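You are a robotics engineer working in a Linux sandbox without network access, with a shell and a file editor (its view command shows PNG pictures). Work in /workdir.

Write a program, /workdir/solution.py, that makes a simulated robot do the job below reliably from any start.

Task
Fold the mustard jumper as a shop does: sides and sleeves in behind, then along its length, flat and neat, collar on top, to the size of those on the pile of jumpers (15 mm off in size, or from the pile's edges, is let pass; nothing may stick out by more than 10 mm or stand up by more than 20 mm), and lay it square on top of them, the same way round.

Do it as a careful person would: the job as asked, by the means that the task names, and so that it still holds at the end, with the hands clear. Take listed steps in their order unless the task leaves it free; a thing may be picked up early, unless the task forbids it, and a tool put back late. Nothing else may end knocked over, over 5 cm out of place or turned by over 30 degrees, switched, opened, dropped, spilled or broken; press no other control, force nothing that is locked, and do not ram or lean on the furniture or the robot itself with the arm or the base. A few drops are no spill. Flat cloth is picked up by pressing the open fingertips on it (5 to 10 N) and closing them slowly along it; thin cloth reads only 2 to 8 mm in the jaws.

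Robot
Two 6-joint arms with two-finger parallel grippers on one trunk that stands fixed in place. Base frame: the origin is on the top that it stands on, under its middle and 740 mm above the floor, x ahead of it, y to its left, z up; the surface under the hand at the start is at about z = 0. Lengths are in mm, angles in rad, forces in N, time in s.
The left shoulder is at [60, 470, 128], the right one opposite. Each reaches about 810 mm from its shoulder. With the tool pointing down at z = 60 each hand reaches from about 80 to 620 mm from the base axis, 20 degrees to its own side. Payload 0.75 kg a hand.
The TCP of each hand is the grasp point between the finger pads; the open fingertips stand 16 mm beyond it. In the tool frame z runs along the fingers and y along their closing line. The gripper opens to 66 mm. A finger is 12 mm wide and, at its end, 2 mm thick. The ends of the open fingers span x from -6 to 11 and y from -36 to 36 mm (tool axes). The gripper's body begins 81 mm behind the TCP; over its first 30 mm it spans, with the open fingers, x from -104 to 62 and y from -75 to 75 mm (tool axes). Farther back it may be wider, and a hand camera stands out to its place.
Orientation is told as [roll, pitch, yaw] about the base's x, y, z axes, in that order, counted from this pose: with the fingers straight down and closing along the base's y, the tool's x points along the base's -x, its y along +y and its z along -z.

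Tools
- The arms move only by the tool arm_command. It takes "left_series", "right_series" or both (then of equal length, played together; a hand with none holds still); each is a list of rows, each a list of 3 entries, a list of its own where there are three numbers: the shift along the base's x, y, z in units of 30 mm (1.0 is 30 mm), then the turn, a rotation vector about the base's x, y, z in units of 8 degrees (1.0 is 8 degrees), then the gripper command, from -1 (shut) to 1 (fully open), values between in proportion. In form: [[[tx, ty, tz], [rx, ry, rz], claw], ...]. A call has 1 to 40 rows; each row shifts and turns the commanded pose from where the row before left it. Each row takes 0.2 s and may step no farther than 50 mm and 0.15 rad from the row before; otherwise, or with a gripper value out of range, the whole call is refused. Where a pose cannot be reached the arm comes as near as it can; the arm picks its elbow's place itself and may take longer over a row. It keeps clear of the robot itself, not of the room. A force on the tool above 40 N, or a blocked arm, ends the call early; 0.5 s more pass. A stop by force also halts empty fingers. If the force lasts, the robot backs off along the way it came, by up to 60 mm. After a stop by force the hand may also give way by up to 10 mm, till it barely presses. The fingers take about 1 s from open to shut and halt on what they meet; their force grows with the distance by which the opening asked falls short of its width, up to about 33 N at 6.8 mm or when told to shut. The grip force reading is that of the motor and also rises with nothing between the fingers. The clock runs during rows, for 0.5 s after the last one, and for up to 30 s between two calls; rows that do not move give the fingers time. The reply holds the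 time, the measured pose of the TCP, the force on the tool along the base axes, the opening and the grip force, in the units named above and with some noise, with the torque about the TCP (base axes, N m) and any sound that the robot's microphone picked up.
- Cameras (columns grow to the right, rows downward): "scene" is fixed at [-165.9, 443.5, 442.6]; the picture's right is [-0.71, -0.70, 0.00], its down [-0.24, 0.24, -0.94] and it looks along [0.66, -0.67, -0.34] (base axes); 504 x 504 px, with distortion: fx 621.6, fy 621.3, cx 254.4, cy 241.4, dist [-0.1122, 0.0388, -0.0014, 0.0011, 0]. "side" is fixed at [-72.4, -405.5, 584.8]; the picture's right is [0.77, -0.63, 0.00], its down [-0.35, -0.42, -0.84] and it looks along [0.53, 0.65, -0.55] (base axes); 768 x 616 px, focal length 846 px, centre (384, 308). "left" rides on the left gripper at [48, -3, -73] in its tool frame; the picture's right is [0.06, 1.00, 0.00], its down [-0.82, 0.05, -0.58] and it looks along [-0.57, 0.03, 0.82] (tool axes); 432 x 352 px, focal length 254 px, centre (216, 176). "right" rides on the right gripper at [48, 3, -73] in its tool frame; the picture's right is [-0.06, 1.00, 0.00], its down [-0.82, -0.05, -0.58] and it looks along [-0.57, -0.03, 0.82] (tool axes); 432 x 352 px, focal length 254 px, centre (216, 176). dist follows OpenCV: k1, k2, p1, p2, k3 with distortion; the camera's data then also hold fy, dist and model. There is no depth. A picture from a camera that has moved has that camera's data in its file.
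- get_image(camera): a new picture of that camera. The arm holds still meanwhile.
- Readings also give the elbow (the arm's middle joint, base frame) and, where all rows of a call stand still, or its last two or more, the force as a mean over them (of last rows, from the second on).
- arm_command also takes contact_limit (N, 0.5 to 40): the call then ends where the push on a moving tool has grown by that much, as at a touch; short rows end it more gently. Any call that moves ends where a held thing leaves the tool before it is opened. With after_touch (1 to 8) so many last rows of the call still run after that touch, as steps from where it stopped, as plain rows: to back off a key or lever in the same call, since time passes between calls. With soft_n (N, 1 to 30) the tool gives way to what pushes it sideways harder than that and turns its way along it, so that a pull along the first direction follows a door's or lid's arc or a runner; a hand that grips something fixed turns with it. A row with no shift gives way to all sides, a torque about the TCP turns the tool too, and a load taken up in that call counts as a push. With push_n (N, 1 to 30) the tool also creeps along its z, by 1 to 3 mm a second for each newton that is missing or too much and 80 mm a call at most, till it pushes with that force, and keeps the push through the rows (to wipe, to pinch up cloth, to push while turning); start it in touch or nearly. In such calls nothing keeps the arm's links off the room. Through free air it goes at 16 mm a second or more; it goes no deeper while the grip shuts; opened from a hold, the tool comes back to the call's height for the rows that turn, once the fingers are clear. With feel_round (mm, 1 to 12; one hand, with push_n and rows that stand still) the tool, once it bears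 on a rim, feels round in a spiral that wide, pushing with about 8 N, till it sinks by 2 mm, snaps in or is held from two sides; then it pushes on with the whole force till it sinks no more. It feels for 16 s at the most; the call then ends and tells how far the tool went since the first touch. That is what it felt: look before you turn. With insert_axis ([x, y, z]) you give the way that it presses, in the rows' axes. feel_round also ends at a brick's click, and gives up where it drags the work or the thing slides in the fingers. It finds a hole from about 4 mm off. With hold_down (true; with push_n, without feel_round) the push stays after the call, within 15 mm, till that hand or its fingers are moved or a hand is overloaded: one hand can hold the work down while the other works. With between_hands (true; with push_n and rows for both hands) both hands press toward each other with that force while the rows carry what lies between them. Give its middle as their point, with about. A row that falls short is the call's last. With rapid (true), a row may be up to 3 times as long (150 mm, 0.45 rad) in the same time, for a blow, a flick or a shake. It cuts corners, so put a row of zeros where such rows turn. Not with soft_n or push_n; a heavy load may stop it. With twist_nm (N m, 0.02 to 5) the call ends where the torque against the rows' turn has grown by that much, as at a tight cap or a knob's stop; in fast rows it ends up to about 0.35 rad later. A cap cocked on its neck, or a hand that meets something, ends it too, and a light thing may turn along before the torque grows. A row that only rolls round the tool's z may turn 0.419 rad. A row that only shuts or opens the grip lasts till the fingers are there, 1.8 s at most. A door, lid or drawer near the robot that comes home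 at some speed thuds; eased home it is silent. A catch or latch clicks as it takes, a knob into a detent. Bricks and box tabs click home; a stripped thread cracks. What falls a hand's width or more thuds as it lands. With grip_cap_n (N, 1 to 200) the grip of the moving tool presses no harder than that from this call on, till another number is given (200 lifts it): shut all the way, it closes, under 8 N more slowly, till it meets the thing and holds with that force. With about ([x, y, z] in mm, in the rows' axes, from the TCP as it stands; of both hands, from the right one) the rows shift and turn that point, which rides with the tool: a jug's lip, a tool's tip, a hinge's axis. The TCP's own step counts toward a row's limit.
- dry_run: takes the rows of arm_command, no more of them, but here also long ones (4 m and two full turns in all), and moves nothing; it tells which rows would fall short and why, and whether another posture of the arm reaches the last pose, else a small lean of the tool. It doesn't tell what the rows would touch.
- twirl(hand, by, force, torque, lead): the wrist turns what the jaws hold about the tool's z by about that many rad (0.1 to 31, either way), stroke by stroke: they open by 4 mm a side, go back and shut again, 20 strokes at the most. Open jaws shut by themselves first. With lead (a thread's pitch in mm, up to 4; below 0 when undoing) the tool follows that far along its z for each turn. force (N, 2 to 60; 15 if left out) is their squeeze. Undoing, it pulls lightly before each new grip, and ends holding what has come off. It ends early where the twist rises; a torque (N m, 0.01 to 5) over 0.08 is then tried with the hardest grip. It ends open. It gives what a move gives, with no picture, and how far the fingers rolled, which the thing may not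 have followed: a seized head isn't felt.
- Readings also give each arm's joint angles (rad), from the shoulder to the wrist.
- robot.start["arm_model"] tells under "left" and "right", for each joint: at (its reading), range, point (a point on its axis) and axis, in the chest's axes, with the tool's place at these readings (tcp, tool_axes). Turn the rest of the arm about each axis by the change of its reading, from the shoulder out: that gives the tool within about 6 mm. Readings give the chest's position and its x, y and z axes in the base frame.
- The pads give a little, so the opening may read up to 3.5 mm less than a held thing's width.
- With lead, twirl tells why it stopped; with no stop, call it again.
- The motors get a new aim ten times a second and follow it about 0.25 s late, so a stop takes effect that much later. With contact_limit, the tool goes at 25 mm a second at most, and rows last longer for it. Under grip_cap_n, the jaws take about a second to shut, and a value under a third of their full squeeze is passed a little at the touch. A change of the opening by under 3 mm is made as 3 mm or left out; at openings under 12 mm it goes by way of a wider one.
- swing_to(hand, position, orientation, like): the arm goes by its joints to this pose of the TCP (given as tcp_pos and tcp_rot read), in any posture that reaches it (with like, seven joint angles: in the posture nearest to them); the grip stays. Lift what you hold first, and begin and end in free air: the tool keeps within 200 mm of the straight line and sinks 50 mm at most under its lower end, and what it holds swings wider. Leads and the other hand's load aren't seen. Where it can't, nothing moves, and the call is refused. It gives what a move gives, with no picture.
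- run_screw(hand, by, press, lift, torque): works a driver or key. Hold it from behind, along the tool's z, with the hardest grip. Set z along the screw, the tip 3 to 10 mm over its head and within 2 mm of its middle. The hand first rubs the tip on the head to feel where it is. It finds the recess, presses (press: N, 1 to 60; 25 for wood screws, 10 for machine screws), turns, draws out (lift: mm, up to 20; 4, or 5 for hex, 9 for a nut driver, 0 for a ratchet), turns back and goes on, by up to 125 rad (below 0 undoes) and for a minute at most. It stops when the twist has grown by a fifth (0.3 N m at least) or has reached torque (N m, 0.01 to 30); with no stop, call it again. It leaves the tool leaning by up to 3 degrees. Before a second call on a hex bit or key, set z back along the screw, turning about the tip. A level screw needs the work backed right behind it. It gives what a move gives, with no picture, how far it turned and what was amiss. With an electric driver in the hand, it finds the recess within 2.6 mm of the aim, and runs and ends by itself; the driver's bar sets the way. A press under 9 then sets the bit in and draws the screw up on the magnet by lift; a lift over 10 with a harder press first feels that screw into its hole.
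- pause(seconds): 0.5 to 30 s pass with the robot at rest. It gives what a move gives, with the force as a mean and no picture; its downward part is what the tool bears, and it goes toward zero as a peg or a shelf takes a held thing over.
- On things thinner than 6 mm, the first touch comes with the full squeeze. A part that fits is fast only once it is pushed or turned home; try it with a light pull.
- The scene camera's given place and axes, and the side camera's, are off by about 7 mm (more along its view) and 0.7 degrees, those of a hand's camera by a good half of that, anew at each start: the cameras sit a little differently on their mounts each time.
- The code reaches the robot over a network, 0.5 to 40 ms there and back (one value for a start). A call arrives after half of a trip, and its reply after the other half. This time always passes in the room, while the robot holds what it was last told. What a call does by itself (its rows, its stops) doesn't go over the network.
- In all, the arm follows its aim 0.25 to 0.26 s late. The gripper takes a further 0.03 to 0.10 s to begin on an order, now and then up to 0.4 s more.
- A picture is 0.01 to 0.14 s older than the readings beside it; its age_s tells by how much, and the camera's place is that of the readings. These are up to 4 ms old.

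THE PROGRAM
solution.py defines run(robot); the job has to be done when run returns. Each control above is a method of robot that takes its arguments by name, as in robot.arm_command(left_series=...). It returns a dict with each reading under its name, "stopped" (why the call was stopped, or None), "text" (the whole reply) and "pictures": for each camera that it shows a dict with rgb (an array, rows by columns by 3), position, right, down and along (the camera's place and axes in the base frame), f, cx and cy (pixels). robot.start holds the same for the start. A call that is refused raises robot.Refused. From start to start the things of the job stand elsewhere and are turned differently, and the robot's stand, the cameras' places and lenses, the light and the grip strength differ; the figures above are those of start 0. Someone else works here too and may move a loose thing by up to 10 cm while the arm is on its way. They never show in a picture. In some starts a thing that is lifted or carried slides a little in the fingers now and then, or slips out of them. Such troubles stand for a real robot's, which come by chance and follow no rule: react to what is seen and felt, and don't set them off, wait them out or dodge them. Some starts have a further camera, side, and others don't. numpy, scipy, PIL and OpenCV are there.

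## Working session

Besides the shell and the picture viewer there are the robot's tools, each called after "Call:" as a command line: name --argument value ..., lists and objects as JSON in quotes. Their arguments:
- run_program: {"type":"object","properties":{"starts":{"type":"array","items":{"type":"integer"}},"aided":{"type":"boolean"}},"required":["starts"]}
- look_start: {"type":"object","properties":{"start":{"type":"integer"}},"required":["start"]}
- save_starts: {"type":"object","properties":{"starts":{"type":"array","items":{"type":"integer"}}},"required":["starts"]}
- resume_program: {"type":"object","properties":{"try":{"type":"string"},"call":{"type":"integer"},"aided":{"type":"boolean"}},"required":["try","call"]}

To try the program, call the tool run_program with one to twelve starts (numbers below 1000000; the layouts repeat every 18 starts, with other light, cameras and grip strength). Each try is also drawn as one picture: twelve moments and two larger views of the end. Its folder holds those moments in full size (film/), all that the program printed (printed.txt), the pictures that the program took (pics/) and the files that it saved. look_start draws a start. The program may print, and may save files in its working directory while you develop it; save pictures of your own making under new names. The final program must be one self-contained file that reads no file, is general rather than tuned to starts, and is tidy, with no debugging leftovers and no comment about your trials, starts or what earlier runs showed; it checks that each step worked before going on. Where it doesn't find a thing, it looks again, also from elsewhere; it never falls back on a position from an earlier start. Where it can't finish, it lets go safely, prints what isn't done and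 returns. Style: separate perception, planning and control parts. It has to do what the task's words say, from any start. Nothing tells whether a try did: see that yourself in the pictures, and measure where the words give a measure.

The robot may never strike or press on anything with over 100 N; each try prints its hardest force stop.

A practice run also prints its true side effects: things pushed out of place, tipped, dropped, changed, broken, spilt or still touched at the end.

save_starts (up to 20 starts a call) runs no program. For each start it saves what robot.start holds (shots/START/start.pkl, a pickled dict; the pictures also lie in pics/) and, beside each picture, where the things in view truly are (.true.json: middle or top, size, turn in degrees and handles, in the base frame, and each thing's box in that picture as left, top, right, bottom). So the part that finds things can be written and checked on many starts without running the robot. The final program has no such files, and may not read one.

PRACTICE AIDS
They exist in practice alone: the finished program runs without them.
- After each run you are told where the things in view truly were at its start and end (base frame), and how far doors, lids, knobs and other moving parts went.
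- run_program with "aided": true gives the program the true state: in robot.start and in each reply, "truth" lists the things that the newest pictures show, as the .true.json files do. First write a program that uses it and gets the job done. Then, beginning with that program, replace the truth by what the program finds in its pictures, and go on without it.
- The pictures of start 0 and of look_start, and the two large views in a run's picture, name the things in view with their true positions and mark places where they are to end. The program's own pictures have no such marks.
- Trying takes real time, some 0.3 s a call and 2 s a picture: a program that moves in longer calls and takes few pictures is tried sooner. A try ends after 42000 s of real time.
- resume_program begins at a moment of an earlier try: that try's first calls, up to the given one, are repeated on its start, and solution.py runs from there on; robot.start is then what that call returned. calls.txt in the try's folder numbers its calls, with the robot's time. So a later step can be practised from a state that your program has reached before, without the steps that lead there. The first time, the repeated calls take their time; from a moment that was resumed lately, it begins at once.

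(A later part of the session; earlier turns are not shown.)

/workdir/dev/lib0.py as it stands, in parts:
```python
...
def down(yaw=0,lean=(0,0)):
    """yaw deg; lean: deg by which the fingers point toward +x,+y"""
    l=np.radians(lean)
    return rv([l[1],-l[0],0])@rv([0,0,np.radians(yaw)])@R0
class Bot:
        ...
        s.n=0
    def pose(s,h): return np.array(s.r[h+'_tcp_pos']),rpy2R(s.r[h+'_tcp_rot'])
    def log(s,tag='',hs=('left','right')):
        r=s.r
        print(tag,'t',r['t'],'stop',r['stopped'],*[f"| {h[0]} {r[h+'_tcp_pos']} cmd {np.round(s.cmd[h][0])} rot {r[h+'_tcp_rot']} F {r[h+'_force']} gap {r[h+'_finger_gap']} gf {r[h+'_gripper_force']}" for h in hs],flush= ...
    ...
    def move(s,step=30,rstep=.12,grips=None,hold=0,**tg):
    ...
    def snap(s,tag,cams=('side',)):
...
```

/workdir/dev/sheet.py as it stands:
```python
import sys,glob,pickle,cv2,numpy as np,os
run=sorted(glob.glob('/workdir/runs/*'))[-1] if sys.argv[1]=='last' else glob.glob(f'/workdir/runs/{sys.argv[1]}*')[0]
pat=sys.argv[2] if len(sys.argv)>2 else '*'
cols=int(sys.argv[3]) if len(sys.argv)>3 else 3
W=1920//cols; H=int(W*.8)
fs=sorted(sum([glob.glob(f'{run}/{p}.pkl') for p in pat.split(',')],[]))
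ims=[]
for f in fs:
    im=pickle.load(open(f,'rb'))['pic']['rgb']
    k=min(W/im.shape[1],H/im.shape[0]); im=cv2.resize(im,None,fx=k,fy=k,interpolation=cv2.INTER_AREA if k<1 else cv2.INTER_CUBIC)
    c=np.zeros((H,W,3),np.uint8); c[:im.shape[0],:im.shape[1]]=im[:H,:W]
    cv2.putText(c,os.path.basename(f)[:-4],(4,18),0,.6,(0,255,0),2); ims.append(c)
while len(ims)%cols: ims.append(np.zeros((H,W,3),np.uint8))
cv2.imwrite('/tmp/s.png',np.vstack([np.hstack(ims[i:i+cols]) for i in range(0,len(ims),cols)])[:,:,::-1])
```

```bash
cd /workdir; grep -v "mustard" runs/004_start6/printed.txt | grep -E "stop|STOP|mean|sound|push" | cut -c1-170; python3 dev/sheet.py last '*' 4; ls runs/004_start6
```

```text
look t 2.8 stop None | l [370.7, 395.8, 288.5] cmd [380. 440. 300.] rot [-0.01, 0.441, 0.009] F [-4.9, 0.4, -3.0] gap 66.0 gf 0.1 | r [301.8, -286.5, 249.2] cmd [ 300. -3
above t 5.3 stop None | l [425.7, 247.5, 49.9] cmd [435. 290.  60.] rot [-0.012, -0.082, 0.871] F [1.5, -0.6, 0.6] gap 66.0 gf 0.1 | r [301.6, -287.0, 249.0] cmd [ 300. -
low t 6.0 stop None | l [426.1, 246.7, 21.8] cmd [435. 290.  30.] rot [-0.014, -0.085, 0.873] F [1.2, -1.4, 0.6] gap 66.0 gf 0.0 | r [301.6, -287.0, 249.0] cmd [ 300. -30
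STOP stopped in row 3 (left hand): the force on the tool changed by as much as was asked; the commanded pose now lies on the row's line, as far along as the tool got
touch t 7.2 stop stopped in row 3 (left hand): the force on the tool changed by as much as was asked; the commanded pose now lies on the row's line, as far along as the t
stopped in row 3 (left hand): the force on the tool changed by as much as was asked; the commanded pose now lies on the row's line, as far along as the tool got
push t 9.3 stop None | l [426.5, 246.3, 17.4] cmd [435. 290.   0.] rot [-0.019, -0.087, 0.875] F [1.0, -0.4, 7.6] gap 65.7 gf 0.0 | r [301.7, -287.1, 249.1] cmd [ 300. -3
left_mean force: [0.27, -0.67, 7.36]
right_mean force: [-0.39, -0.08, -0.16]
shut t 18.2 stop None | l [429.7, 244.7, 17.6] cmd [435. 290.   0.] rot [-0.037, -0.091, 0.873] F [-0.7, 0.5, 8.3] gap 4.5 gf 9.8 | r [301.7, -287.2, 249.1] cmd [ 300. -3
lift t 19.6 stop None | l [408.8, 253.9, 96.8] cmd [410. 250. 120.] rot [0.012, -0.089, 0.873] F [-1.1, -0.1, -2.3] gap 4.5 gf 9.2 | r [301.7, -287.1, 249.1] cmd [ 300. -
lift t 21.6 stop None | l [379.0, 103.1, 211.2] cmd [380. 100. 220.] rot [-0.019, -0.094, 0.871] F [-3.0, 4.9, -2.4] gap 4.5 gf 8.7 | r [301.7, -287.1, 249.1] cmd [ 300. 
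lift t 23.1 stop None | l [396.5, 20.0, 151.9] cmd [450. -50.  35.] rot [-0.019, -0.092, 0.871] F [-2.2, 3.1, -0.5] gap 4.5 gf 9.0 | r [301.7, -287.2, 249.1] cmd [ 300. -
lift t 25.4 stop None | l [395.8, 20.5, 156.0] cmd [450. -50. 150.] rot [-0.019, -0.091, 0.876] F [-1.0, 1.6, 0.2] gap 42.9 gf 0.1 | r [301.7, -287.1, 249.1] cmd [ 300. -
00_pile_left.pkl
01_above_left.pkl
01_above_side.pkl
02_pushed_left.pkl
02_pushed_side.pkl
03_shut_left.pkl
03_shut_side.pkl
04_lift_left.pkl
04_lift_side.pkl
05_lift_left.pkl
05_lift_side.pkl
06_lay_left.pkl
06_lay_side.pkl
07_free_left.pkl
07_free_side.pkl
calls.txt
film
film.png
pics
printed.txt
solution.py
```

View /tmp/s.png

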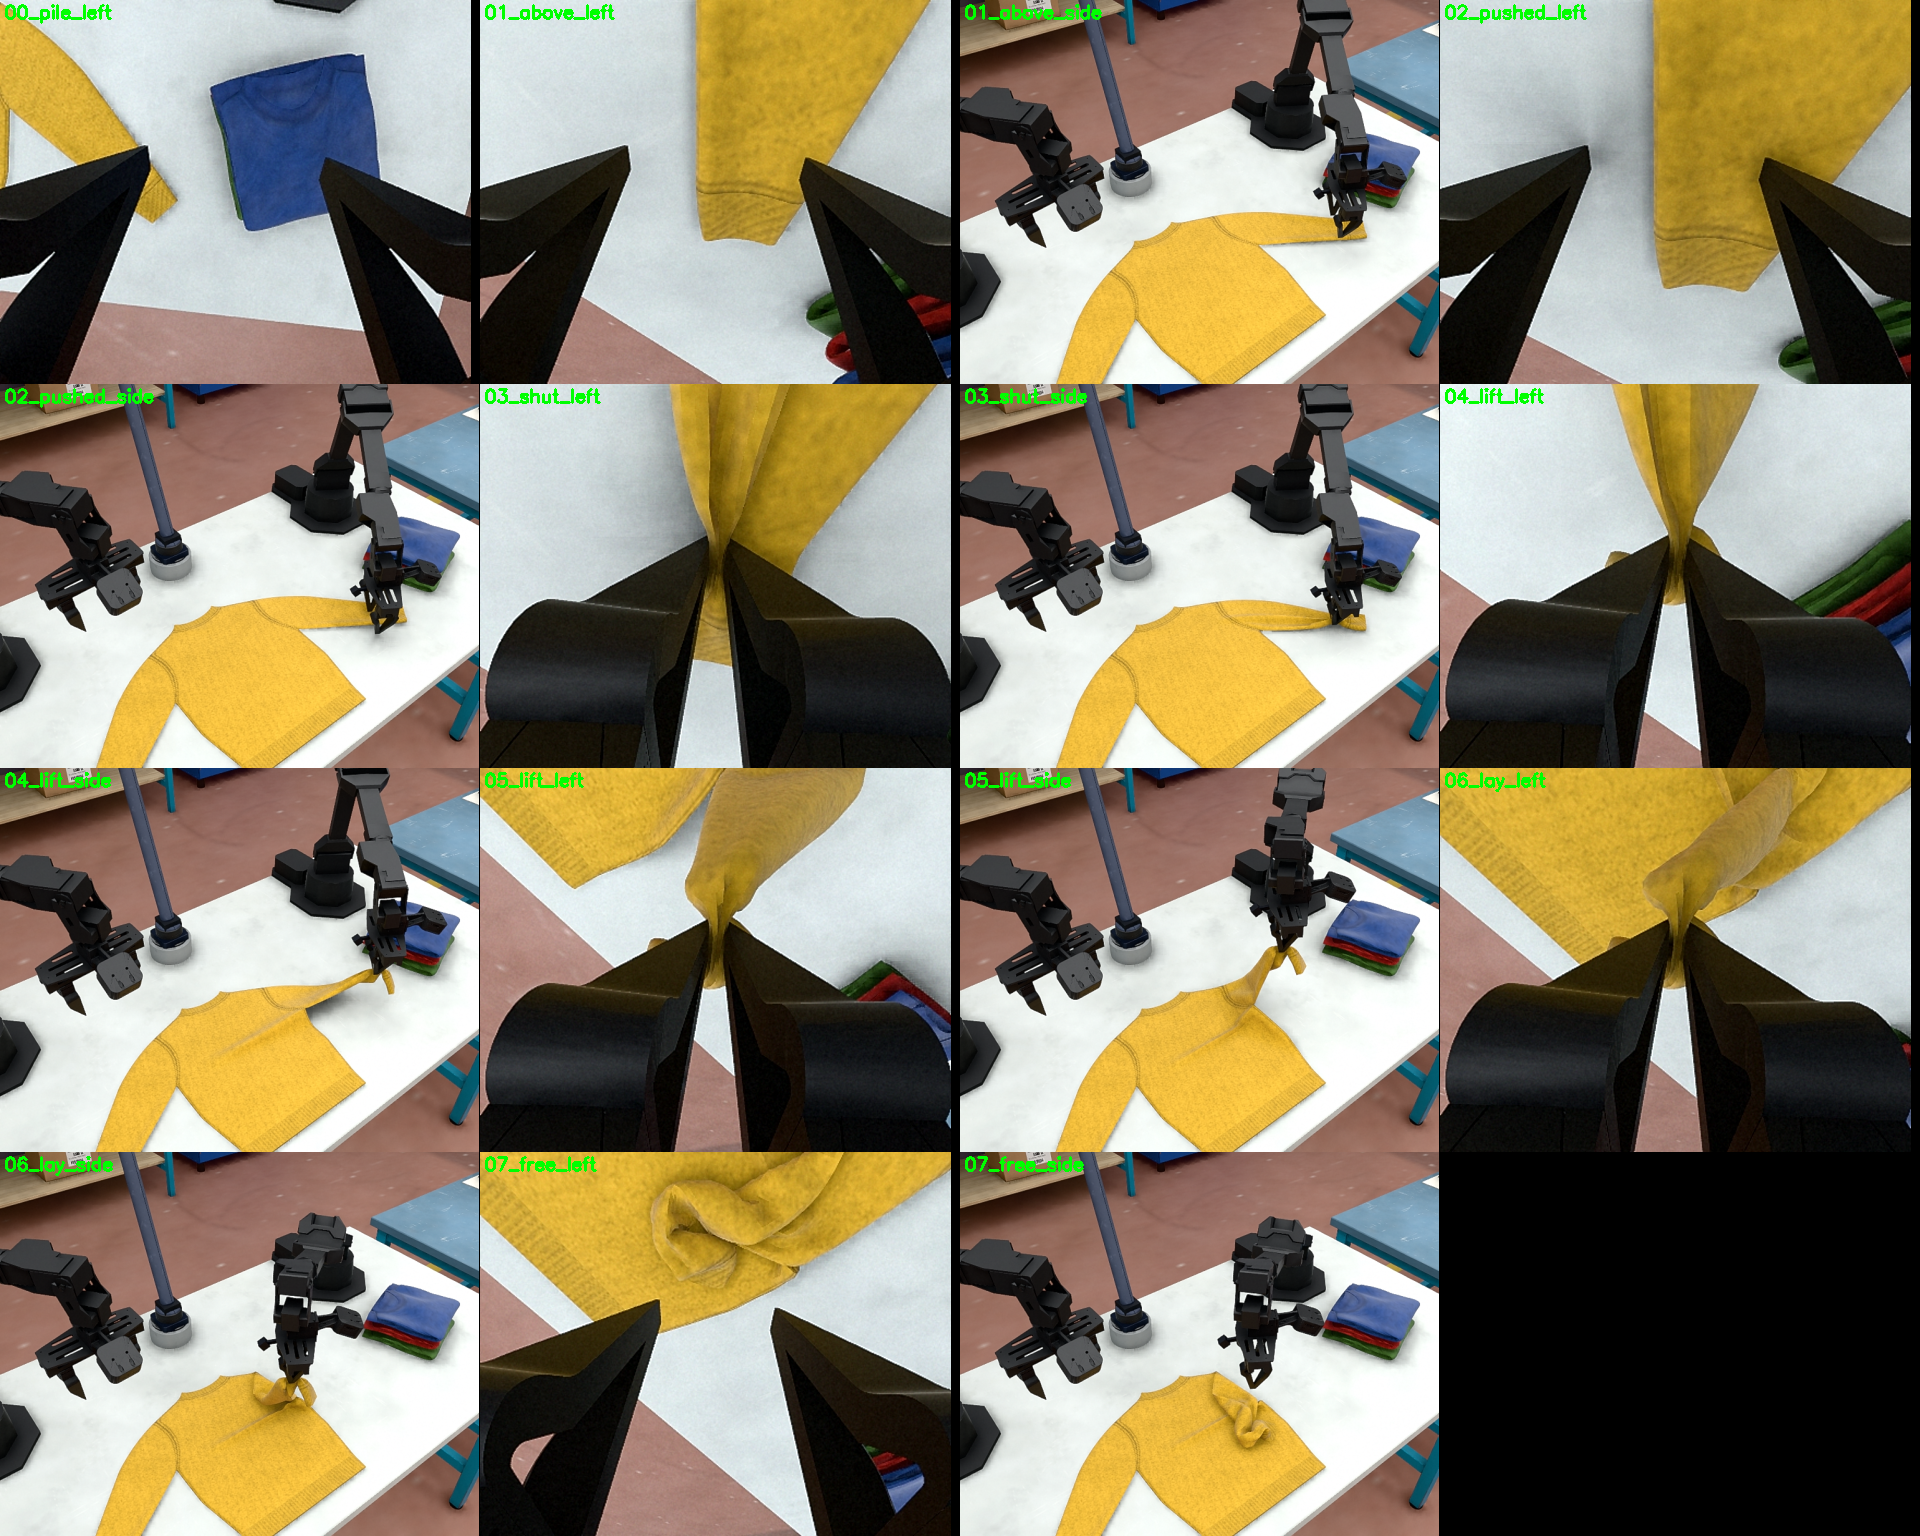

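```bash
cd /workdir/dev; which gcc g++ cc clang; python3 -c "import numba" ; pip list 2>/dev/null | head -40; free -g; cat > outline.py <<'EOF'
from util import *
from scipy.optimize import least_squares
def mask(rgb):
    h=cv2.cvtColor(rgb,cv2.COLOR_RGB2HSV)
    return ((h[...,0]>12)&(h[...,0]<34)&(h[...,1]>120)&(h[...,2]>60)).astype(np.uint8)
def back(p,uv,z=2):
    x=(uv[:,0]-p['cx'])/p['f']; y=(uv[:,1]-p['cy'])/p['f']
    d=x[:,None]*np.array(p['right'])+y[:,None]*np.array(p['down'])+np.array(p['along'])
    return np.array(p['position'])+d*((z-p['position'][2])/d[:,2])[:,None]
if __name__=='__main__':
    d=pickle.load(open('../shots/15/start.pkl','rb')); p=d['pictures']['side']
    m=mask(cv2.resize(p['rgb'],None,fx=3,fy=3,interpolation=cv2.INTER_CUBIC))
    c=max(cv2.findContours(m,0,1)[0],key=cv2.contourArea)[:,0]
    P=back(p,(c+.5)/3)[:,:2]
    neck=np.array([137,-60.]); a=np.arctan2(16,706.5)
    R=np.array([[np.cos(a),np.sin(a)],[-np.sin(a),np.cos(a)]])
    Q=(P-neck)@R.T
    print(cv2.approxPolyDP(Q.astype(np.float32),1.8,True)[:,0].round(1).tolist())
EOF
python3 outline.py
```

```text
               total        used        free      shared  buff/cache   available
Mem:               3           0           3           0           0           3
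Swap:              0           0           0
[[242.1999969482422, -382.70001220703125], [276.8999938964844, -354.79998779296875], [278.0, -348.20001220703125], [259.8999938964844, -315.3999938964844], [153.5, -155.5], [167.3000030517578, -152.10000610351562], [243.10000610351562, -151.89999389648438], [321.6000061035156, -136.5], [357.20001220703125, -134.0], [361.79998779296875, -130.5], [363.29998779296875, -100.30000305175781], [362.20001220703125, 132.60000610351562], [329.1000061035156, 135.8000030517578], [236.3000030517578, 153.60000610351562], [161.3000030517578, 153.6999969482422], [153.10000610351562, 156.39999389648438], [262.6000061035156, 321.5], [279.5, 352.8999938964844], [242.6999969482422, 384.0], [151.0, 301.3999938964844], [80.69999694824219, 230.8000030517578], [43.900001525878906, 175.60000610351562], [30.5, 148.8000030517578], [-0.800000011920929, 68.30000305175781], [-17.0, 48.400001525878906], [-4.900000095367432, 23.600000381469727], [-2.5999999046325684, 5.599999904632568], [-4.599999904632568, -20.299999237060547], [-16.0, -48.29999923706055], [-3.5, -59.599998474121094], [32.900001525878906, -151.1999969482422], [47.0, -176.0], [44.099998474121094, -180.5], [54.29999923706055, -180.89999389648438], [50.599998474121094, -185.1999969482422], [53.20000076293945, -184.8000030517578], [67.19999694824219, -209.6999969482422], [90.30000305175781, -239.8000030517578], [197.5, -343.8999938964844]]which: no gcc in (/usr/local/sbin:/usr/local/bin:/usr/sbin:/usr/bin:/sbin:/bin)
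which: no g++ in (/usr/local/sbin:/usr/local/bin:/usr/sbin:/usr/bin:/sbin:/bin)
which: no cc in (/usr/local/sbin:/usr/local/bin:/usr/sbin:/usr/bin:/sbin:/bin)
which: no clang in (/usr/local/sbin:/usr/local/bin:/usr/sbin:/usr/bin:/sbin:/bin)
Traceback (most recent call last):
  File "<string>", line 1, in <module>
    import numba
ModuleNotFoundError: No module named 'numba'
```

```bash
cd /workdir/dev; cat > camerr.py <<'EOF'
from outline import *
from scipy.spatial.transform import Rotation as Rot
from scipy.spatial import cKDTree
import glob
H=np.array([(1,0),(-1,22),(-12,49),(2,64),(36,150),(50,177),(70,208),(85,231),(120,267),(155,302),(200,343),(247,384),(284,353),(266,319),(158,155),(168,153),(243,153),(330,136),(367,133),(367,0)],float)
O=np.vstack([H,(H*[1,-1])[::-1][1:]])
def dense(O,st=.5):
    return np.vstack([np.linspace(a,b,max(2,int(np.linalg.norm(b-a)/st)),endpoint=False) for a,b in zip(O[:-1],O[1:])])
def world(t):
    n=np.array(t['neck'][:2]); c=np.array(t['own_corners'])[:,:2]; v=c[0]-c[1]; v/=np.linalg.norm(v); u=np.array([v[1],-v[0]])
    D=dense(O); return n+D[:,:1]*u+D[:,1:]*v
def edge(p):
    big=cv2.resize(p['rgb'],None,fx=2,fy=2,interpolation=cv2.INTER_CUBIC)
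    m=mask(big); dark=cv2.dilate((big.max(2)<75).astype(np.uint8),np.ones((13,13)))
    dark[:5]=dark[-5:]=1; dark[:,:5]=dark[:,-5:]=1
    c=np.vstack([c[:,0] for c in cv2.findContours(m,0,1)[0] if cv2.contourArea(c)>3000])
    c=c[dark[c[:,1],c[:,0]]==0]
    return (c[::3]+.5)/2
def adj(p,x):
    R=Rot.from_rotvec(x[3:]).as_matrix(); q=dict(p)
    q['position']=np.array(p['position'])+x[:3]
    for k in('right','down','along'): q[k]=R@np.array(p[k])
    return q
def fit(p,W):
    T=cKDTree(W); uv=edge(p)
    x=np.zeros(6)
    for sc in (20,5,1):
        x=least_squares(lambda x:np.r_[T.query(back(adj(p,x),uv)[:,:2])[0]/2,x[:3]/15,x[3:]/.1],x,loss='soft_l1',f_scale=sc,x_scale=[1,1,1,.003,.003,.003],diff_step=None).x
    return x,np.median(T.query(back(adj(p,x),uv)[:,:2])[0])
if __name__=='__main__':
  for s in range(18):
    d=pickle.load(open(f'../shots/{s}/start.pkl','rb'))
    t=[t for f in glob.glob(f'../shots/{s}/pics/*.true.json') for t in json.load(open(f))['things'] if 'must' in t['name']][0]
    W=world(t)
    for h in('left','right'):
        p=d['pictures'][h]; x,e=fit(p,W)
        tip=np.array(d[h+'_tcp_pos'])-p['position']
        print(s,h,x[:3].round(1),np.degrees(x[3:]).round(1),round(e,2),'tcp err',(x[:3]+np.cross(x[3:],tip)).round(1))
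EOF
python3 camerr.py
```

```text
0 left [ 5.8 -4.6  6.2] [0.3 1.3 4.6] 0.36 tcp err [ 3.9 -0.4  5.1]
0 right [10.6  1.6  6.5] [ 0.6  2.6 -0.1] 0.37 tcp err [7.2 2.3 4.4]
1 left [3.4 0.7 5.6] [1.8 0.3 0.2] 0.42 tcp err [3.  3.1 5.4]
1 right [13.7 -6.5 11. ] [-0.4  4.6  2. ] 0.39 tcp err [ 7.8 -5.5  7.3]
2 left [ 5.1 -1.5  2.7] [-1.   1.7  2.4] 0.57 tcp err [ 2.8 -0.7  1.2]
2 right [17.1 -1.4  7.7] [-0.   2.5 -2.7] 0.46 tcp err [13.6 -3.7  5.7]
3 left [11.3  8.2  5.7] [-3.4  4.1 -1.9] 0.38 tcp err [6.1 2.2 2.2]
3 right [13.8 -1.   1. ] [-3.4  2.3 -0.5] 0.38 tcp err [10.8 -5.9 -0.8]
4 left [ 4.  -3.9  1.6] [ 2.5 -0.6 -3.9] 0.26 tcp err [ 5.  -3.9  2.2]
4 right [6.2 1.1 2.7] [ 0.3 -0.1  1.1] 0.34 tcp err [6.3 2.4 2.7]
5 left [18.4  7.2  6.4] [-1.   5.4 -1.6] 0.34 tcp err [11.4  4.5  1.9]
5 right [7.6 9.7 2. ] [-2.3  0.  -1.4] 0.39 tcp err [7.6 5.6 2.1]
6 left [-2.2 -9.3  9.5] [0.9 2.1 5.2] 0.31 tcp err [-5.2 -3.9  7.8]
6 right [ 6.4 -1.6  8.7] [2.9 3.1 2. ] 0.53 tcp err [2.5 3.8 6. ]
7 left [4.5 2.  4.9] [ 0.7 -0.1 -1. ] 0.32 tcp err [4.7 2.1 5. ]
7 right [7.3 4.1 6.6] [-1.   0.8 -1. ] 0.48 tcp err [6.2 2.  6. ]
8 left [14.   6.1  9.4] [-2.3  4.1  3. ] 0.5 tcp err [8.7 5.6 5.9]
8 right [14.   4.   0.5] [-2.1  1.9  0.8] 0.35 tcp err [11.6  1.8 -0.9]
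9 left [14.8  4.2  6.7] [-3.2  4.9  0.7] 0.59 tcp err [8.5 0.7 2.6]
9 right [18.8 -2.9  3.9] [ 2.3  2.9 -1.8] 0.4 tcp err [14.9 -1.5  1.4]
10 left [9.7 1.2 8.8] [0.5 1.5 1. ] 0.43 tcp err [7.7 2.7 7.6]
10 right [ 5.5 -0.8 -6.1] [0.9 0.  0.8] 0.32 tcp err [ 5.5  1.  -6.1]
11 left [4.7 2.  5.1] [-3.5  3.3 -0. ] 0.45 tcp err [ 0.4 -2.5  2.3]
11 right [11.9 -5.9  2.7] [-2.2  2.2  0.8] 0.53 tcp err [ 9.1 -8.1  1. ]
12 left [-15.5  -4.4 -14.2] [-2.2 -2.9  1.2] 0.24 tcp err [-11.8  -6.2 -11.9]
12 right [-1.  -4.6 -2.1] [3.3 0.5 0.8] 0.3 tcp err [-1.7  0.4 -2.7]
13 left [-7.2 -8.  -5.6] [-0.8 -0.7  0.4] 0.28 tcp err [-6.3 -8.7 -5.1]
13 right [ 7.6  0.7 -2.4] [-0.6 -0.1  1.3] 0.49 tcp err [ 7.8  1.  -2.3]
14 left [ 5.  -3.7  5. ] [ 0.1 -0.4  2.1] 0.41 tcp err [ 5.5 -1.8  5.4]
14 right [0.5 2.7 0.8] [-0.1  0.  -2.3] 0.65 tcp err [0.4 0.7 0.8]
15 left [27.4 -0.2  8. ] [ 2.4 -0.9  0.6] 0.44 tcp err [28.5  3.4  8.9]
15 right [14.3 -0.9  6.9] [ 4.2  4.8 -4.5] 0.28 tcp err [7.8 0.9 2.8]
16 left [  2.5 -14.8   8.1] [ 3.3 -0.   2.6] 0.31 tcp err [ 2.4 -8.4  8.3]
16 right [11.   3.  -8.8] [-3.9 -1.6  0.5] 0.39 tcp err [13.1 -1.6 -7.3]
17 left [8.9 4.9 5.3] [-0.4  4.9  2.1] 0.39 tcp err [2.5 6.2 1.2]
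17 right [-2.2 10.3  4.6] [ 4.6  1.6 -2.3] 0.47 tcp err [-4.4 14.3  3. ]
```

```bash
cd /workdir/dev; cat > kin.py <<'EOF'
import numpy as np
from scipy.spatial.transform import Rotation as Rot
def rv(v):
    v=np.asarray(v,float); a=np.linalg.norm(v)
    if a<1e-12: return np.eye(3)
    x,y,z=v/a; K=np.array([[0,-z,y],[z,0,-x],[-y,x,0]])
    return np.eye(3)+np.sin(a)*K+(1-np.cos(a))*K@K
J=[0,1,3,4,5,6]
class Kin:
    def __init__(s,start,h):
        m=start['arm_model'][h]; c=np.array(start['chest position'])
        s.at=np.array(m['at'])[J]; s.rng=np.array(m['range'])[J]; s.pt=np.array(m['point'])[J]+c
        s.ax=np.array(m['axis'])[J]; s.ax/=np.linalg.norm(s.ax,axis=1)[:,None]
        s.tcp=np.array(m['tcp'])+c; s.R=Rot.from_matrix(np.array(m['tool_axes']).T).as_matrix()
    def chain(s,q):
        R=np.eye(3); t=np.zeros(3); P=[];A=[]
        for a,p,d in zip(s.ax,s.pt,q-s.at):
            P.append(R@p+t); A.append(R@a)
            Q=rv(a*d); t=R@(p-Q@p)+t; R=R@Q
        return R@s.tcp+t,R@s.R,np.array(P),np.array(A)
    def ik(s,p,R,q=None,it=60):
        q=(s.at if q is None else q).copy()
        for _ in range(it):
            t,Q,P,A=s.chain(q)
            e=np.r_[p-t,200*Rot.from_matrix(R@Q.T).as_rotvec()]
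            if np.linalg.norm(e)<.2: break
            Jm=np.vstack([np.cross(A,t-P).T,200*A.T])
            d=np.linalg.solve(Jm.T@Jm+100*np.eye(6),Jm.T@e)
            q=np.clip(q+d*min(1,.3/np.abs(d).max()),s.rng[:,0],s.rng[:,1])
        return q,np.linalg.norm(e)
EOF
cd ..; cat > solution.py <<'EOF'
import sys; sys.path.insert(0,'/workdir/dev')
from lib0 import *
from kin import Kin
def run(robot):
    b=Bot(robot); T=time.time()
    pickle.dump(robot.start,open('start.pkl','wb'))
    rng=np.random.default_rng(1)
    for h,sg in (('left',1),('right',-1)):
        o='right' if h=='left' else 'left'
        K=Kin(robot.start,h)
        b.move(**{o:((250,-sg*450,250),down(0))}); b.cmd[o]=b.pose(o)
        n=0
        while n<22:
            p=np.array([rng.uniform(180,520),sg*rng.uniform(-80,380),rng.uniform(90,330)])
            R=down(rng.uniform(-100,100),(rng.uniform(-25,35),sg*rng.uniform(-40,10)))
            q,e=K.ik(p,R)
            if e>1 or q[2]<.5 or q[4]>2.1 or q[4]<.4 or abs(q[5])>2.8: continue
            c=p+R@[48,0,-73]; a=R@[-.57,0,.82]; g=c-a*c[2]/a[2]
            if a[2]>-.6 or not(250<g[0]<560 and abs(g[1])<260): continue
            b.move(**{h:(p,R)},hold=2); b.log('',(h,))
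            if np.linalg.norm(b.pose(h)[0]-p)>25: print(b.r['text']); b.cmd[h]=b.pose(h)
            b.snap('cal',(h,)); n+=1
    print(time.time()-T)
EOF
```

```text
(no output)
```

Call:
run_program --starts '[0,1,3,9]' --aided true

```text
start 0: the program ran to its end; ended at 160 s after 90 calls; force stops 0; side effects: none; picture: runs/005_start0/film.png
truly, at the start (base frame, mm): mustard jumper middle [367.0, 0.0, 2.0], its own corners (two of the hem, then the upper outer ends) [[468.0, 353.0, 6.0], [468.0, -353.0, 6.0], [225.0, -164.0, 1.0], [225.0, 164.0, 1.0]], the middle of its top edge [184.0, 0.0, 2.0], 100% lying open
truly, at the end (base frame, mm): mustard jumper middle [367.0, 0.0, 2.0], its own corners (two of the hem, then the upper outer ends) [[468.0, 353.0, 6.0], [468.0, -353.0, 6.0], [225.0, -164.0, 1.0], [225.0, 164.0, 1.0]], the middle of its top edge [184.0, 0.0, 2.0], 100% lying open; folded blue jumper middle [398.0, 563.0, 64.0], turned 90.0 degrees; folded red jumper middle [393.0, 562.0, 38.0], turned 91.0 degrees; folded green jumper middle [397.0, 557.0, 13.0], turned 88.0 degrees
282.0, -247.0, 1.0], [468.0, -354.0, 2.0]], 'top_z': 10.0, 'own_corners': [[468.0, 353.0, 6.0], [468.0, -353.0, 6.0], [225.0, -164.0, 1.0], [225.0, 164.0, 1.0]], 'lies_open': 1.0, 'neck': [184.0, 0.0, 2.0]}]
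 t 139.5 stop None | r [323.0, -326.7, 295.1] cmd [ 327. -328.  291.] rot [-0.017, -0.079, 1.512] F [-2.1, -1.1, -2.7] gap 66.0 gf 0.0
cal [{'name': 'mustard jumper', 'centre': [367.0, 0.0, 2.0], 'corners': [[468.0, 354.0, 2.0], [282.0, 247.0, 1.0], [282.0, -247.0, 1.0], [468.0, -354.0, 2.0]], 'top_z': 10.0, 'own_corners': [[468.0, 353.0, 6.0], [468.0, -353.0, 6.0], [225.0, -164.0, 1.0], [225.0, 164.0, 1.0]], 'lies_open': 1.0, 'neck': [184.0, 0.0, 2.0]}]
 t 145.5 stop None | r [450.1, -74.4, 169.8] cmd [452. -73. 172.] rot [0.155, 0.555, -1.316] F [-3.6, -2.7, -0.5] gap 66.0 gf 0.1
cal [{'name': 'mustard jumper', 'centre': [367.0, 0.0, 2.0], 'corners': [[468.0, 354.0, 2.0], [282.0, 247.0, 1.0], [282.0, -247.0, 1.0], [468.0, -354.0, 2.0]], 'top_z': 10.0, 'own_corners': [[468.0, 353.0, 6.0], [468.0, -353.0, 6.0], [225.0, -164.0, 1.0], [225.0, 164.0, 1.0]], 'lies_open': 1.0, 'neck': [184.0, 0.0, 2.0]}]
 t 150.6 stop None | r [184.4, -64.0, 299.1] cmd [183. -70. 313.] rot [-0.005, 0.084, 1.014] F [0.5, 0.9, -1.2] gap 66.0 gf 0.0
cal [{'name': 'mustard jumper', 'centre': [367.0, 0.0, 2.0], 'corners': [[468.0, 354.0, 2.0], [282.0, 247.0, 1.0], [282.0, -247.0, 1.0], [468.0, -354.0, 2.0]], 'top_z': 10.0, 'own_corners': [[468.0, 353.0, 6.0], [468.0, -353.0, 6.0], [225.0, -164.0, 1.0], [225.0, 164.0, 1.0]], 'lies_open': 1.0, 'neck': [184.0, 0.0, 2.0]}]
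 t 155.6 stop None | r [382.5, -16.0, 257.6] cmd [386. -19. 257.] rot [0.279, 0.019, -1.285] F [-0.9, -1.6, 0.1] gap 66.0 gf 0.0
cal [{'name': 'mustard jumper', 'centre': [367.0, 0.0, 2.0], 'corners': [[468.0, 354.0, 2.0], [282.0, 247.0, 1.0], [282.0, -247.0, 1.0], [468.0, -354.0, 2.0]], 'top_z': 10.0, 'own_corners': [[468.0, 353.0, 6.0], [468.0, -353.0, 6.0], [225.0, -164.0, 1.0], [225.0, 164.0, 1.0]], 'lies_open': 1.0, 'neck': [184.0, 0.0, 2.0]}]
 t 160.3 stop None | r [179.6, -149.2, 262.8] cmd [ 182. -155.  264.] rot [-0.29, -0.118, 0.925] F [1.3, 3.4, 0.5] gap 66.0 gf 0.0
cal [{'name': 'mustard jumper', 'centre': [367.0, 0.0, 2.0], 'corners': [[468.0, 354.0, 2.0], [282.0, 247.0, 1.0], [282.0, -247.0, 1.0], [468.0, -354.0, 2.0]], 'top_z': 10.0, 'own_corners': [[468.0, 353.0, 6.0], [468.0, -353.0, 6.0], [225.0, -164.0, 1.0], [225.0, 164.0, 1.0]], 'lies_open': 1.0, 'neck': [184.0, 0.0, 2.0]}]
108.57003617286682

start 1: the program ran to its end; ended at 159 s after 90 calls; force stops 0; side effects: none; picture: runs/005_start1/film.png
truly, at the start (base frame, mm): mustard jumper middle [367.0, 0.0, 2.0], its own corners (two of the hem, then the upper outer ends) [[468.0, 353.0, 6.0], [468.0, -353.0, 6.0], [225.0, -164.0, 1.0], [225.0, 164.0, 1.0]], the middle of its top edge [184.0, 0.0, 2.0], 100% lying open; folded blue jumper middle [392.0, 544.0, 64.0], turned 108.0 degrees; folded red jumper middle [389.0, 531.0, 38.0], turned 109.0 degrees
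truly, at the end (base frame, mm): mustard jumper middle [367.0, 0.0, 2.0], its own corners (two of the hem, then the upper outer ends) [[468.0, 353.0, 6.0], [468.0, -353.0, 6.0], [225.0, -164.0, 1.0], [225.0, 164.0, 1.0]], the middle of its top edge [184.0, 0.0, 2.0], 100% lying open; folded blue jumper middle [392.0, 544.0, 64.0], turned 108.0 degrees; folded red jumper middle [389.0, 531.0, 38.0], turned 109.0 degrees; folded green jumper middle [397.0, 527.0, 13.0], turned 106.0 degrees
82.0, -247.0, 1.0], [468.0, -354.0, 2.0]], 'top_z': 10.0, 'own_corners': [[468.0, 353.0, 6.0], [468.0, -353.0, 6.0], [225.0, -164.0, 1.0], [225.0, 164.0, 1.0]], 'lies_open': 1.0, 'neck': [184.0, 0.0, 2.0]}]
 t 138.5 stop None | r [320.1, -334.0, 286.7] cmd [ 327. -328.  291.] rot [-0.01, -0.07, 1.51] F [-2.9, -1.3, -4.1] gap 66.0 gf 0.0
cal [{'name': 'mustard jumper', 'centre': [367.0, 0.0, 2.0], 'corners': [[468.0, 354.0, 2.0], [282.0, 247.0, 1.0], [282.0, -247.0, 1.0], [468.0, -354.0, 2.0]], 'top_z': 10.0, 'own_corners': [[468.0, 353.0, 6.0], [468.0, -353.0, 6.0], [225.0, -164.0, 1.0], [225.0, 164.0, 1.0]], 'lies_open': 1.0, 'neck': [184.0, 0.0, 2.0]}]
 t 144.4 stop None | r [446.3, -80.0, 163.7] cmd [452. -73. 172.] rot [0.159, 0.553, -1.314] F [-2.4, -3.2, -1.7] gap 66.0 gf 0.0
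cal [{'name': 'mustard jumper', 'centre': [367.0, 0.0, 2.0], 'corners': [[468.0, 354.0, 2.0], [282.0, 247.0, 1.0], [282.0, -247.0, 1.0], [468.0, -354.0, 2.0]], 'top_z': 10.0, 'own_corners': [[468.0, 353.0, 6.0], [468.0, -353.0, 6.0], [225.0, -164.0, 1.0], [225.0, 164.0, 1.0]], 'lies_open': 1.0, 'neck': [184.0, 0.0, 2.0]}]
 t 149.6 stop None | r [181.2, -70.2, 295.4] cmd [183. -70. 313.] rot [-0.007, 0.098, 1.009] F [-0.2, -1.0, -2.9] gap 66.0 gf 0.0
cal [{'name': 'mustard jumper', 'centre': [367.0, 0.0, 2.0], 'corners': [[468.0, 354.0, 2.0], [282.0, 247.0, 1.0], [282.0, -247.0, 1.0], [468.0, -354.0, 2.0]], 'top_z': 10.0, 'own_corners': [[468.0, 353.0, 6.0], [468.0, -353.0, 6.0], [225.0, -164.0, 1.0], [225.0, 164.0, 1.0]], 'lies_open': 1.0, 'neck': [184.0, 0.0, 2.0]}]
 t 154.6 stop None | r [379.2, -22.3, 251.5] cmd [386. -19. 257.] rot [0.281, 0.021, -1.283] F [-3.6, -6.5, -3.0] gap 66.0 gf 0.1
cal [{'name': 'mustard jumper', 'centre': [367.0, 0.0, 2.0], 'corners': [[468.0, 354.0, 2.0], [282.0, 247.0, 1.0], [282.0, -247.0, 1.0], [468.0, -354.0, 2.0]], 'top_z': 10.0, 'own_corners': [[468.0, 353.0, 6.0], [468.0, -353.0, 6.0], [225.0, -164.0, 1.0], [225.0, 164.0, 1.0]], 'lies_open': 1.0, 'neck': [184.0, 0.0, 2.0]}]
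 t 159.3 stop None | r [179.0, -155.0, 257.9] cmd [ 182. -155.  264.] rot [-0.293, -0.117, 0.925] F [1.9, 3.6, 1.0] gap 66.0 gf 0.0
cal [{'name': 'mustard jumper', 'centre': [367.0, 0.0, 2.0], 'corners': [[468.0, 354.0, 2.0], [282.0, 247.0, 1.0], [282.0, -247.0, 1.0], [468.0, -354.0, 2.0]], 'top_z': 10.0, 'own_corners': [[468.0, 353.0, 6.0], [468.0, -353.0, 6.0], [225.0, -164.0, 1.0], [225.0, 164.0, 1.0]], 'lies_open': 1.0, 'neck': [184.0, 0.0, 2.0]}]
109.67313551902771

start 3: the program ran to its end; ended at 155 s after 90 calls; force stops 0; side effects: none; picture: runs/005_start3/film.png
truly, at the start (base frame, mm): mustard jumper middle [367.0, 0.0, 2.0], its own corners (two of the hem, then the upper outer ends) [[468.0, 353.0, 6.0], [468.0, -353.0, 6.0], [225.0, -164.0, 1.0], [225.0, 164.0, 1.0]], the middle of its top edge [184.0, 0.0, 2.0], 100% lying open; folded green jumper middle [469.0, 526.0, 13.0], turned 89.0 degrees
truly, at the end (base frame, mm): mustard jumper middle [367.0, 0.0, 2.0], its own corners (two of the hem, then the upper outer ends) [[468.0, 353.0, 6.0], [468.0, -353.0, 6.0], [225.0, -164.0, 1.0], [225.0, 164.0, 1.0]], the middle of its top edge [184.0, 0.0, 2.0], 100% lying open; folded green jumper middle [469.0, 526.0, 13.0], turned 89.0 degrees
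82.0, -247.0, 1.0], [468.0, -354.0, 2.0]], 'top_z': 10.0, 'own_corners': [[468.0, 353.0, 6.0], [468.0, -353.0, 6.0], [225.0, -164.0, 1.0], [225.0, 164.0, 1.0]], 'lies_open': 1.0, 'neck': [184.0, 0.0, 2.0]}]
 t 138.2 stop None | r [323.3, -331.2, 289.8] cmd [ 327. -328.  291.] rot [-0.019, -0.071, 1.519] F [-1.7, -1.0, -1.7] gap 66.0 gf 0.1
cal [{'name': 'mustard jumper', 'centre': [367.0, 0.0, 2.0], 'corners': [[468.0, 354.0, 2.0], [282.0, 247.0, 1.0], [282.0, -247.0, 1.0], [468.0, -354.0, 2.0]], 'top_z': 10.0, 'own_corners': [[468.0, 353.0, 6.0], [468.0, -353.0, 6.0], [225.0, -164.0, 1.0], [225.0, 164.0, 1.0]], 'lies_open': 1.0, 'neck': [184.0, 0.0, 2.0]}]
 t 144.2 stop None | r [450.6, -77.7, 165.9] cmd [452. -73. 172.] rot [0.157, 0.559, -1.314] F [-3.5, -2.1, -0.1] gap 66.0 gf 0.2
cal [{'name': 'mustard jumper', 'centre': [367.0, 0.0, 2.0], 'corners': [[468.0, 354.0, 2.0], [282.0, 247.0, 1.0], [282.0, -247.0, 1.0], [468.0, -354.0, 2.0]], 'top_z': 10.0, 'own_corners': [[468.0, 353.0, 6.0], [468.0, -353.0, 6.0], [225.0, -164.0, 1.0], [225.0, 164.0, 1.0]], 'lies_open': 1.0, 'neck': [184.0, 0.0, 2.0]}]
 t 149.3 stop None | r [186.5, -67.6, 295.7] cmd [183. -70. 313.] rot [-0.012, 0.094, 1.014] F [0.5, 0.8, -2.0] gap 66.0 gf 0.0
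cal [{'name': 'mustard jumper', 'centre': [367.0, 0.0, 2.0], 'corners': [[468.0, 354.0, 2.0], [282.0, 247.0, 1.0], [282.0, -247.0, 1.0], [468.0, -354.0, 2.0]], 'top_z': 10.0, 'own_corners': [[468.0, 353.0, 6.0], [468.0, -353.0, 6.0], [225.0, -164.0, 1.0], [225.0, 164.0, 1.0]], 'lies_open': 1.0, 'neck': [184.0, 0.0, 2.0]}]
 t 151.1 stop None | r [183.0, -153.0, 258.7] cmd [ 182. -155.  264.] rot [-0.297, -0.108, 0.93] F [0.4, 3.4, 1.3] gap 66.0 gf 0.1
cal [{'name': 'mustard jumper', 'centre': [367.0, 0.0, 2.0], 'corners': [[468.0, 354.0, 2.0], [282.0, 247.0, 1.0], [282.0, -247.0, 1.0], [468.0, -354.0, 2.0]], 'top_z': 10.0, 'own_corners': [[468.0, 353.0, 6.0], [468.0, -353.0, 6.0], [225.0, -164.0, 1.0], [225.0, 164.0, 1.0]], 'lies_open': 1.0, 'neck': [184.0, 0.0, 2.0]}]
 t 155.2 stop None | r [193.1, 25.2, 211.5] cmd [194.  30. 215.] rot [-0.086, 0.104, -0.859] F [-2.4, -6.5, -2.2] gap 66.0 gf 0.1
cal [{'name': 'mustard jumper', 'centre': [367.0, 0.0, 2.0], 'corners': [[468.0, 354.0, 2.0], [282.0, 247.0, 1.0], [282.0, -247.0, 1.0], [468.0, -354.0, 2.0]], 'top_z': 10.0, 'own_corners': [[468.0, 353.0, 6.0], [468.0, -353.0, 6.0], [225.0, -164.0, 1.0], [225.0, 164.0, 1.0]], 'lies_open': 1.0, 'neck': [184.0, 0.0, 2.0]}]
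104.31944441795349

start 9: the program ran to its end; ended at 156 s after 90 calls; force stops 0; side effects: none; picture: runs/005_start9/film.png
truly, at the start (base frame, mm): mustard jumper middle [317.0, 0.0, 2.0], its own corners (two of the hem, then the upper outer ends) [[418.0, 353.0, 6.0], [418.0, -353.0, 6.0], [175.0, -164.0, 1.0], [175.0, 164.0, 1.0]], the middle of its top edge [134.0, 0.0, 2.0], 100% lying open; folded blue jumper middle [299.0, 556.0, 64.0], turned 97.0 degrees; folded red jumper middle [295.0, 545.0, 38.0], turned 98.0 degrees; folded green jumper middle [302.0, 543.0, 13.0], turned 95.0 degrees
truly, at the end (base frame, mm): mustard jumper middle [317.0, 0.0, 2.0], its own corners (two of the hem, then the upper outer ends) [[418.0, 353.0, 6.0], [418.0, -353.0, 6.0], [175.0, -164.0, 1.0], [175.0, 164.0, 1.0]], the middle of its top edge [134.0, 0.0, 2.0], 100% lying open; folded blue jumper middle [299.0, 556.0, 64.0], turned 97.0 degrees; folded red jumper middle [295.0, 545.0, 38.0], turned 98.0 degrees; folded green jumper middle [302.0, 543.0, 13.0], turned 95.0 degrees
232.0, -247.0, 1.0], [418.0, -354.0, 2.0]], 'top_z': 10.0, 'own_corners': [[418.0, 353.0, 6.0], [418.0, -353.0, 6.0], [175.0, -164.0, 1.0], [175.0, 164.0, 1.0]], 'lies_open': 1.0, 'neck': [134.0, 0.0, 2.0]}]
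 t 138.8 stop None | r [324.5, -330.6, 291.2] cmd [ 327. -328.  291.] rot [-0.014, -0.073, 1.508] F [-2.4, -0.8, -2.3] gap 66.0 gf 0.0
cal [{'name': 'mustard jumper', 'centre': [317.0, 0.0, 2.0], 'corners': [[418.0, 354.0, 2.0], [232.0, 247.0, 1.0], [232.0, -247.0, 1.0], [418.0, -354.0, 2.0]], 'top_z': 10.0, 'own_corners': [[418.0, 353.0, 6.0], [418.0, -353.0, 6.0], [175.0, -164.0, 1.0], [175.0, 164.0, 1.0]], 'lies_open': 1.0, 'neck': [134.0, 0.0, 2.0]}]
 t 144.7 stop None | r [449.3, -79.1, 167.1] cmd [452. -73. 172.] rot [0.154, 0.558, -1.321] F [-4.4, -3.5, -2.0] gap 66.0 gf 0.0
cal [{'name': 'mustard jumper', 'centre': [317.0, 0.0, 2.0], 'corners': [[418.0, 354.0, 2.0], [232.0, 247.0, 1.0], [232.0, -247.0, 1.0], [418.0, -354.0, 2.0]], 'top_z': 10.0, 'own_corners': [[418.0, 353.0, 6.0], [418.0, -353.0, 6.0], [175.0, -164.0, 1.0], [175.0, 164.0, 1.0]], 'lies_open': 1.0, 'neck': [134.0, 0.0, 2.0]}]
 t 149.9 stop None | r [184.8, -67.8, 299.2] cmd [183. -70. 313.] rot [-0.005, 0.091, 1.012] F [-0.7, -1.9, -2.4] gap 66.0 gf 0.1
cal [{'name': 'mustard jumper', 'centre': [317.0, 0.0, 2.0], 'corners': [[418.0, 354.0, 2.0], [232.0, 247.0, 1.0], [232.0, -247.0, 1.0], [418.0, -354.0, 2.0]], 'top_z': 10.0, 'own_corners': [[418.0, 353.0, 6.0], [418.0, -353.0, 6.0], [175.0, -164.0, 1.0], [175.0, 164.0, 1.0]], 'lies_open': 1.0, 'neck': [134.0, 0.0, 2.0]}]
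 t 151.6 stop None | r [182.2, -154.6, 258.9] cmd [ 182. -155.  264.] rot [-0.29, -0.11, 0.923] F [0.5, 3.1, 1.6] gap 66.0 gf 0.0
cal [{'name': 'mustard jumper', 'centre': [317.0, 0.0, 2.0], 'corners': [[418.0, 354.0, 2.0], [232.0, 247.0, 1.0], [232.0, -247.0, 1.0], [418.0, -354.0, 2.0]], 'top_z': 10.0, 'own_corners': [[418.0, 353.0, 6.0], [418.0, -353.0, 6.0], [175.0, -164.0, 1.0], [175.0, 164.0, 1.0]], 'lies_open': 1.0, 'neck': [134.0, 0.0, 2.0]}]
 t 155.8 stop None | r [191.7, 26.3, 212.3] cmd [194.  30. 215.] rot [-0.085, 0.1, -0.864] F [-1.4, -4.0, -1.6] gap 66.0 gf 0.0
cal [{'name': 'mustard jumper', 'centre': [317.0, 0.0, 2.0], 'corners': [[418.0, 354.0, 2.0], [232.0, 247.0, 1.0], [232.0, -247.0, 1.0], [418.0, -354.0, 2.0]], 'top_z': 10.0, 'own_corners': [[418.0, 353.0, 6.0], [418.0, -353.0, 6.0], [175.0, -164.0, 1.0], [175.0, 164.0, 1.0]], 'lies_open': 1.0, 'neck': [134.0, 0.0, 2.0]}]
107.91904807090759
```

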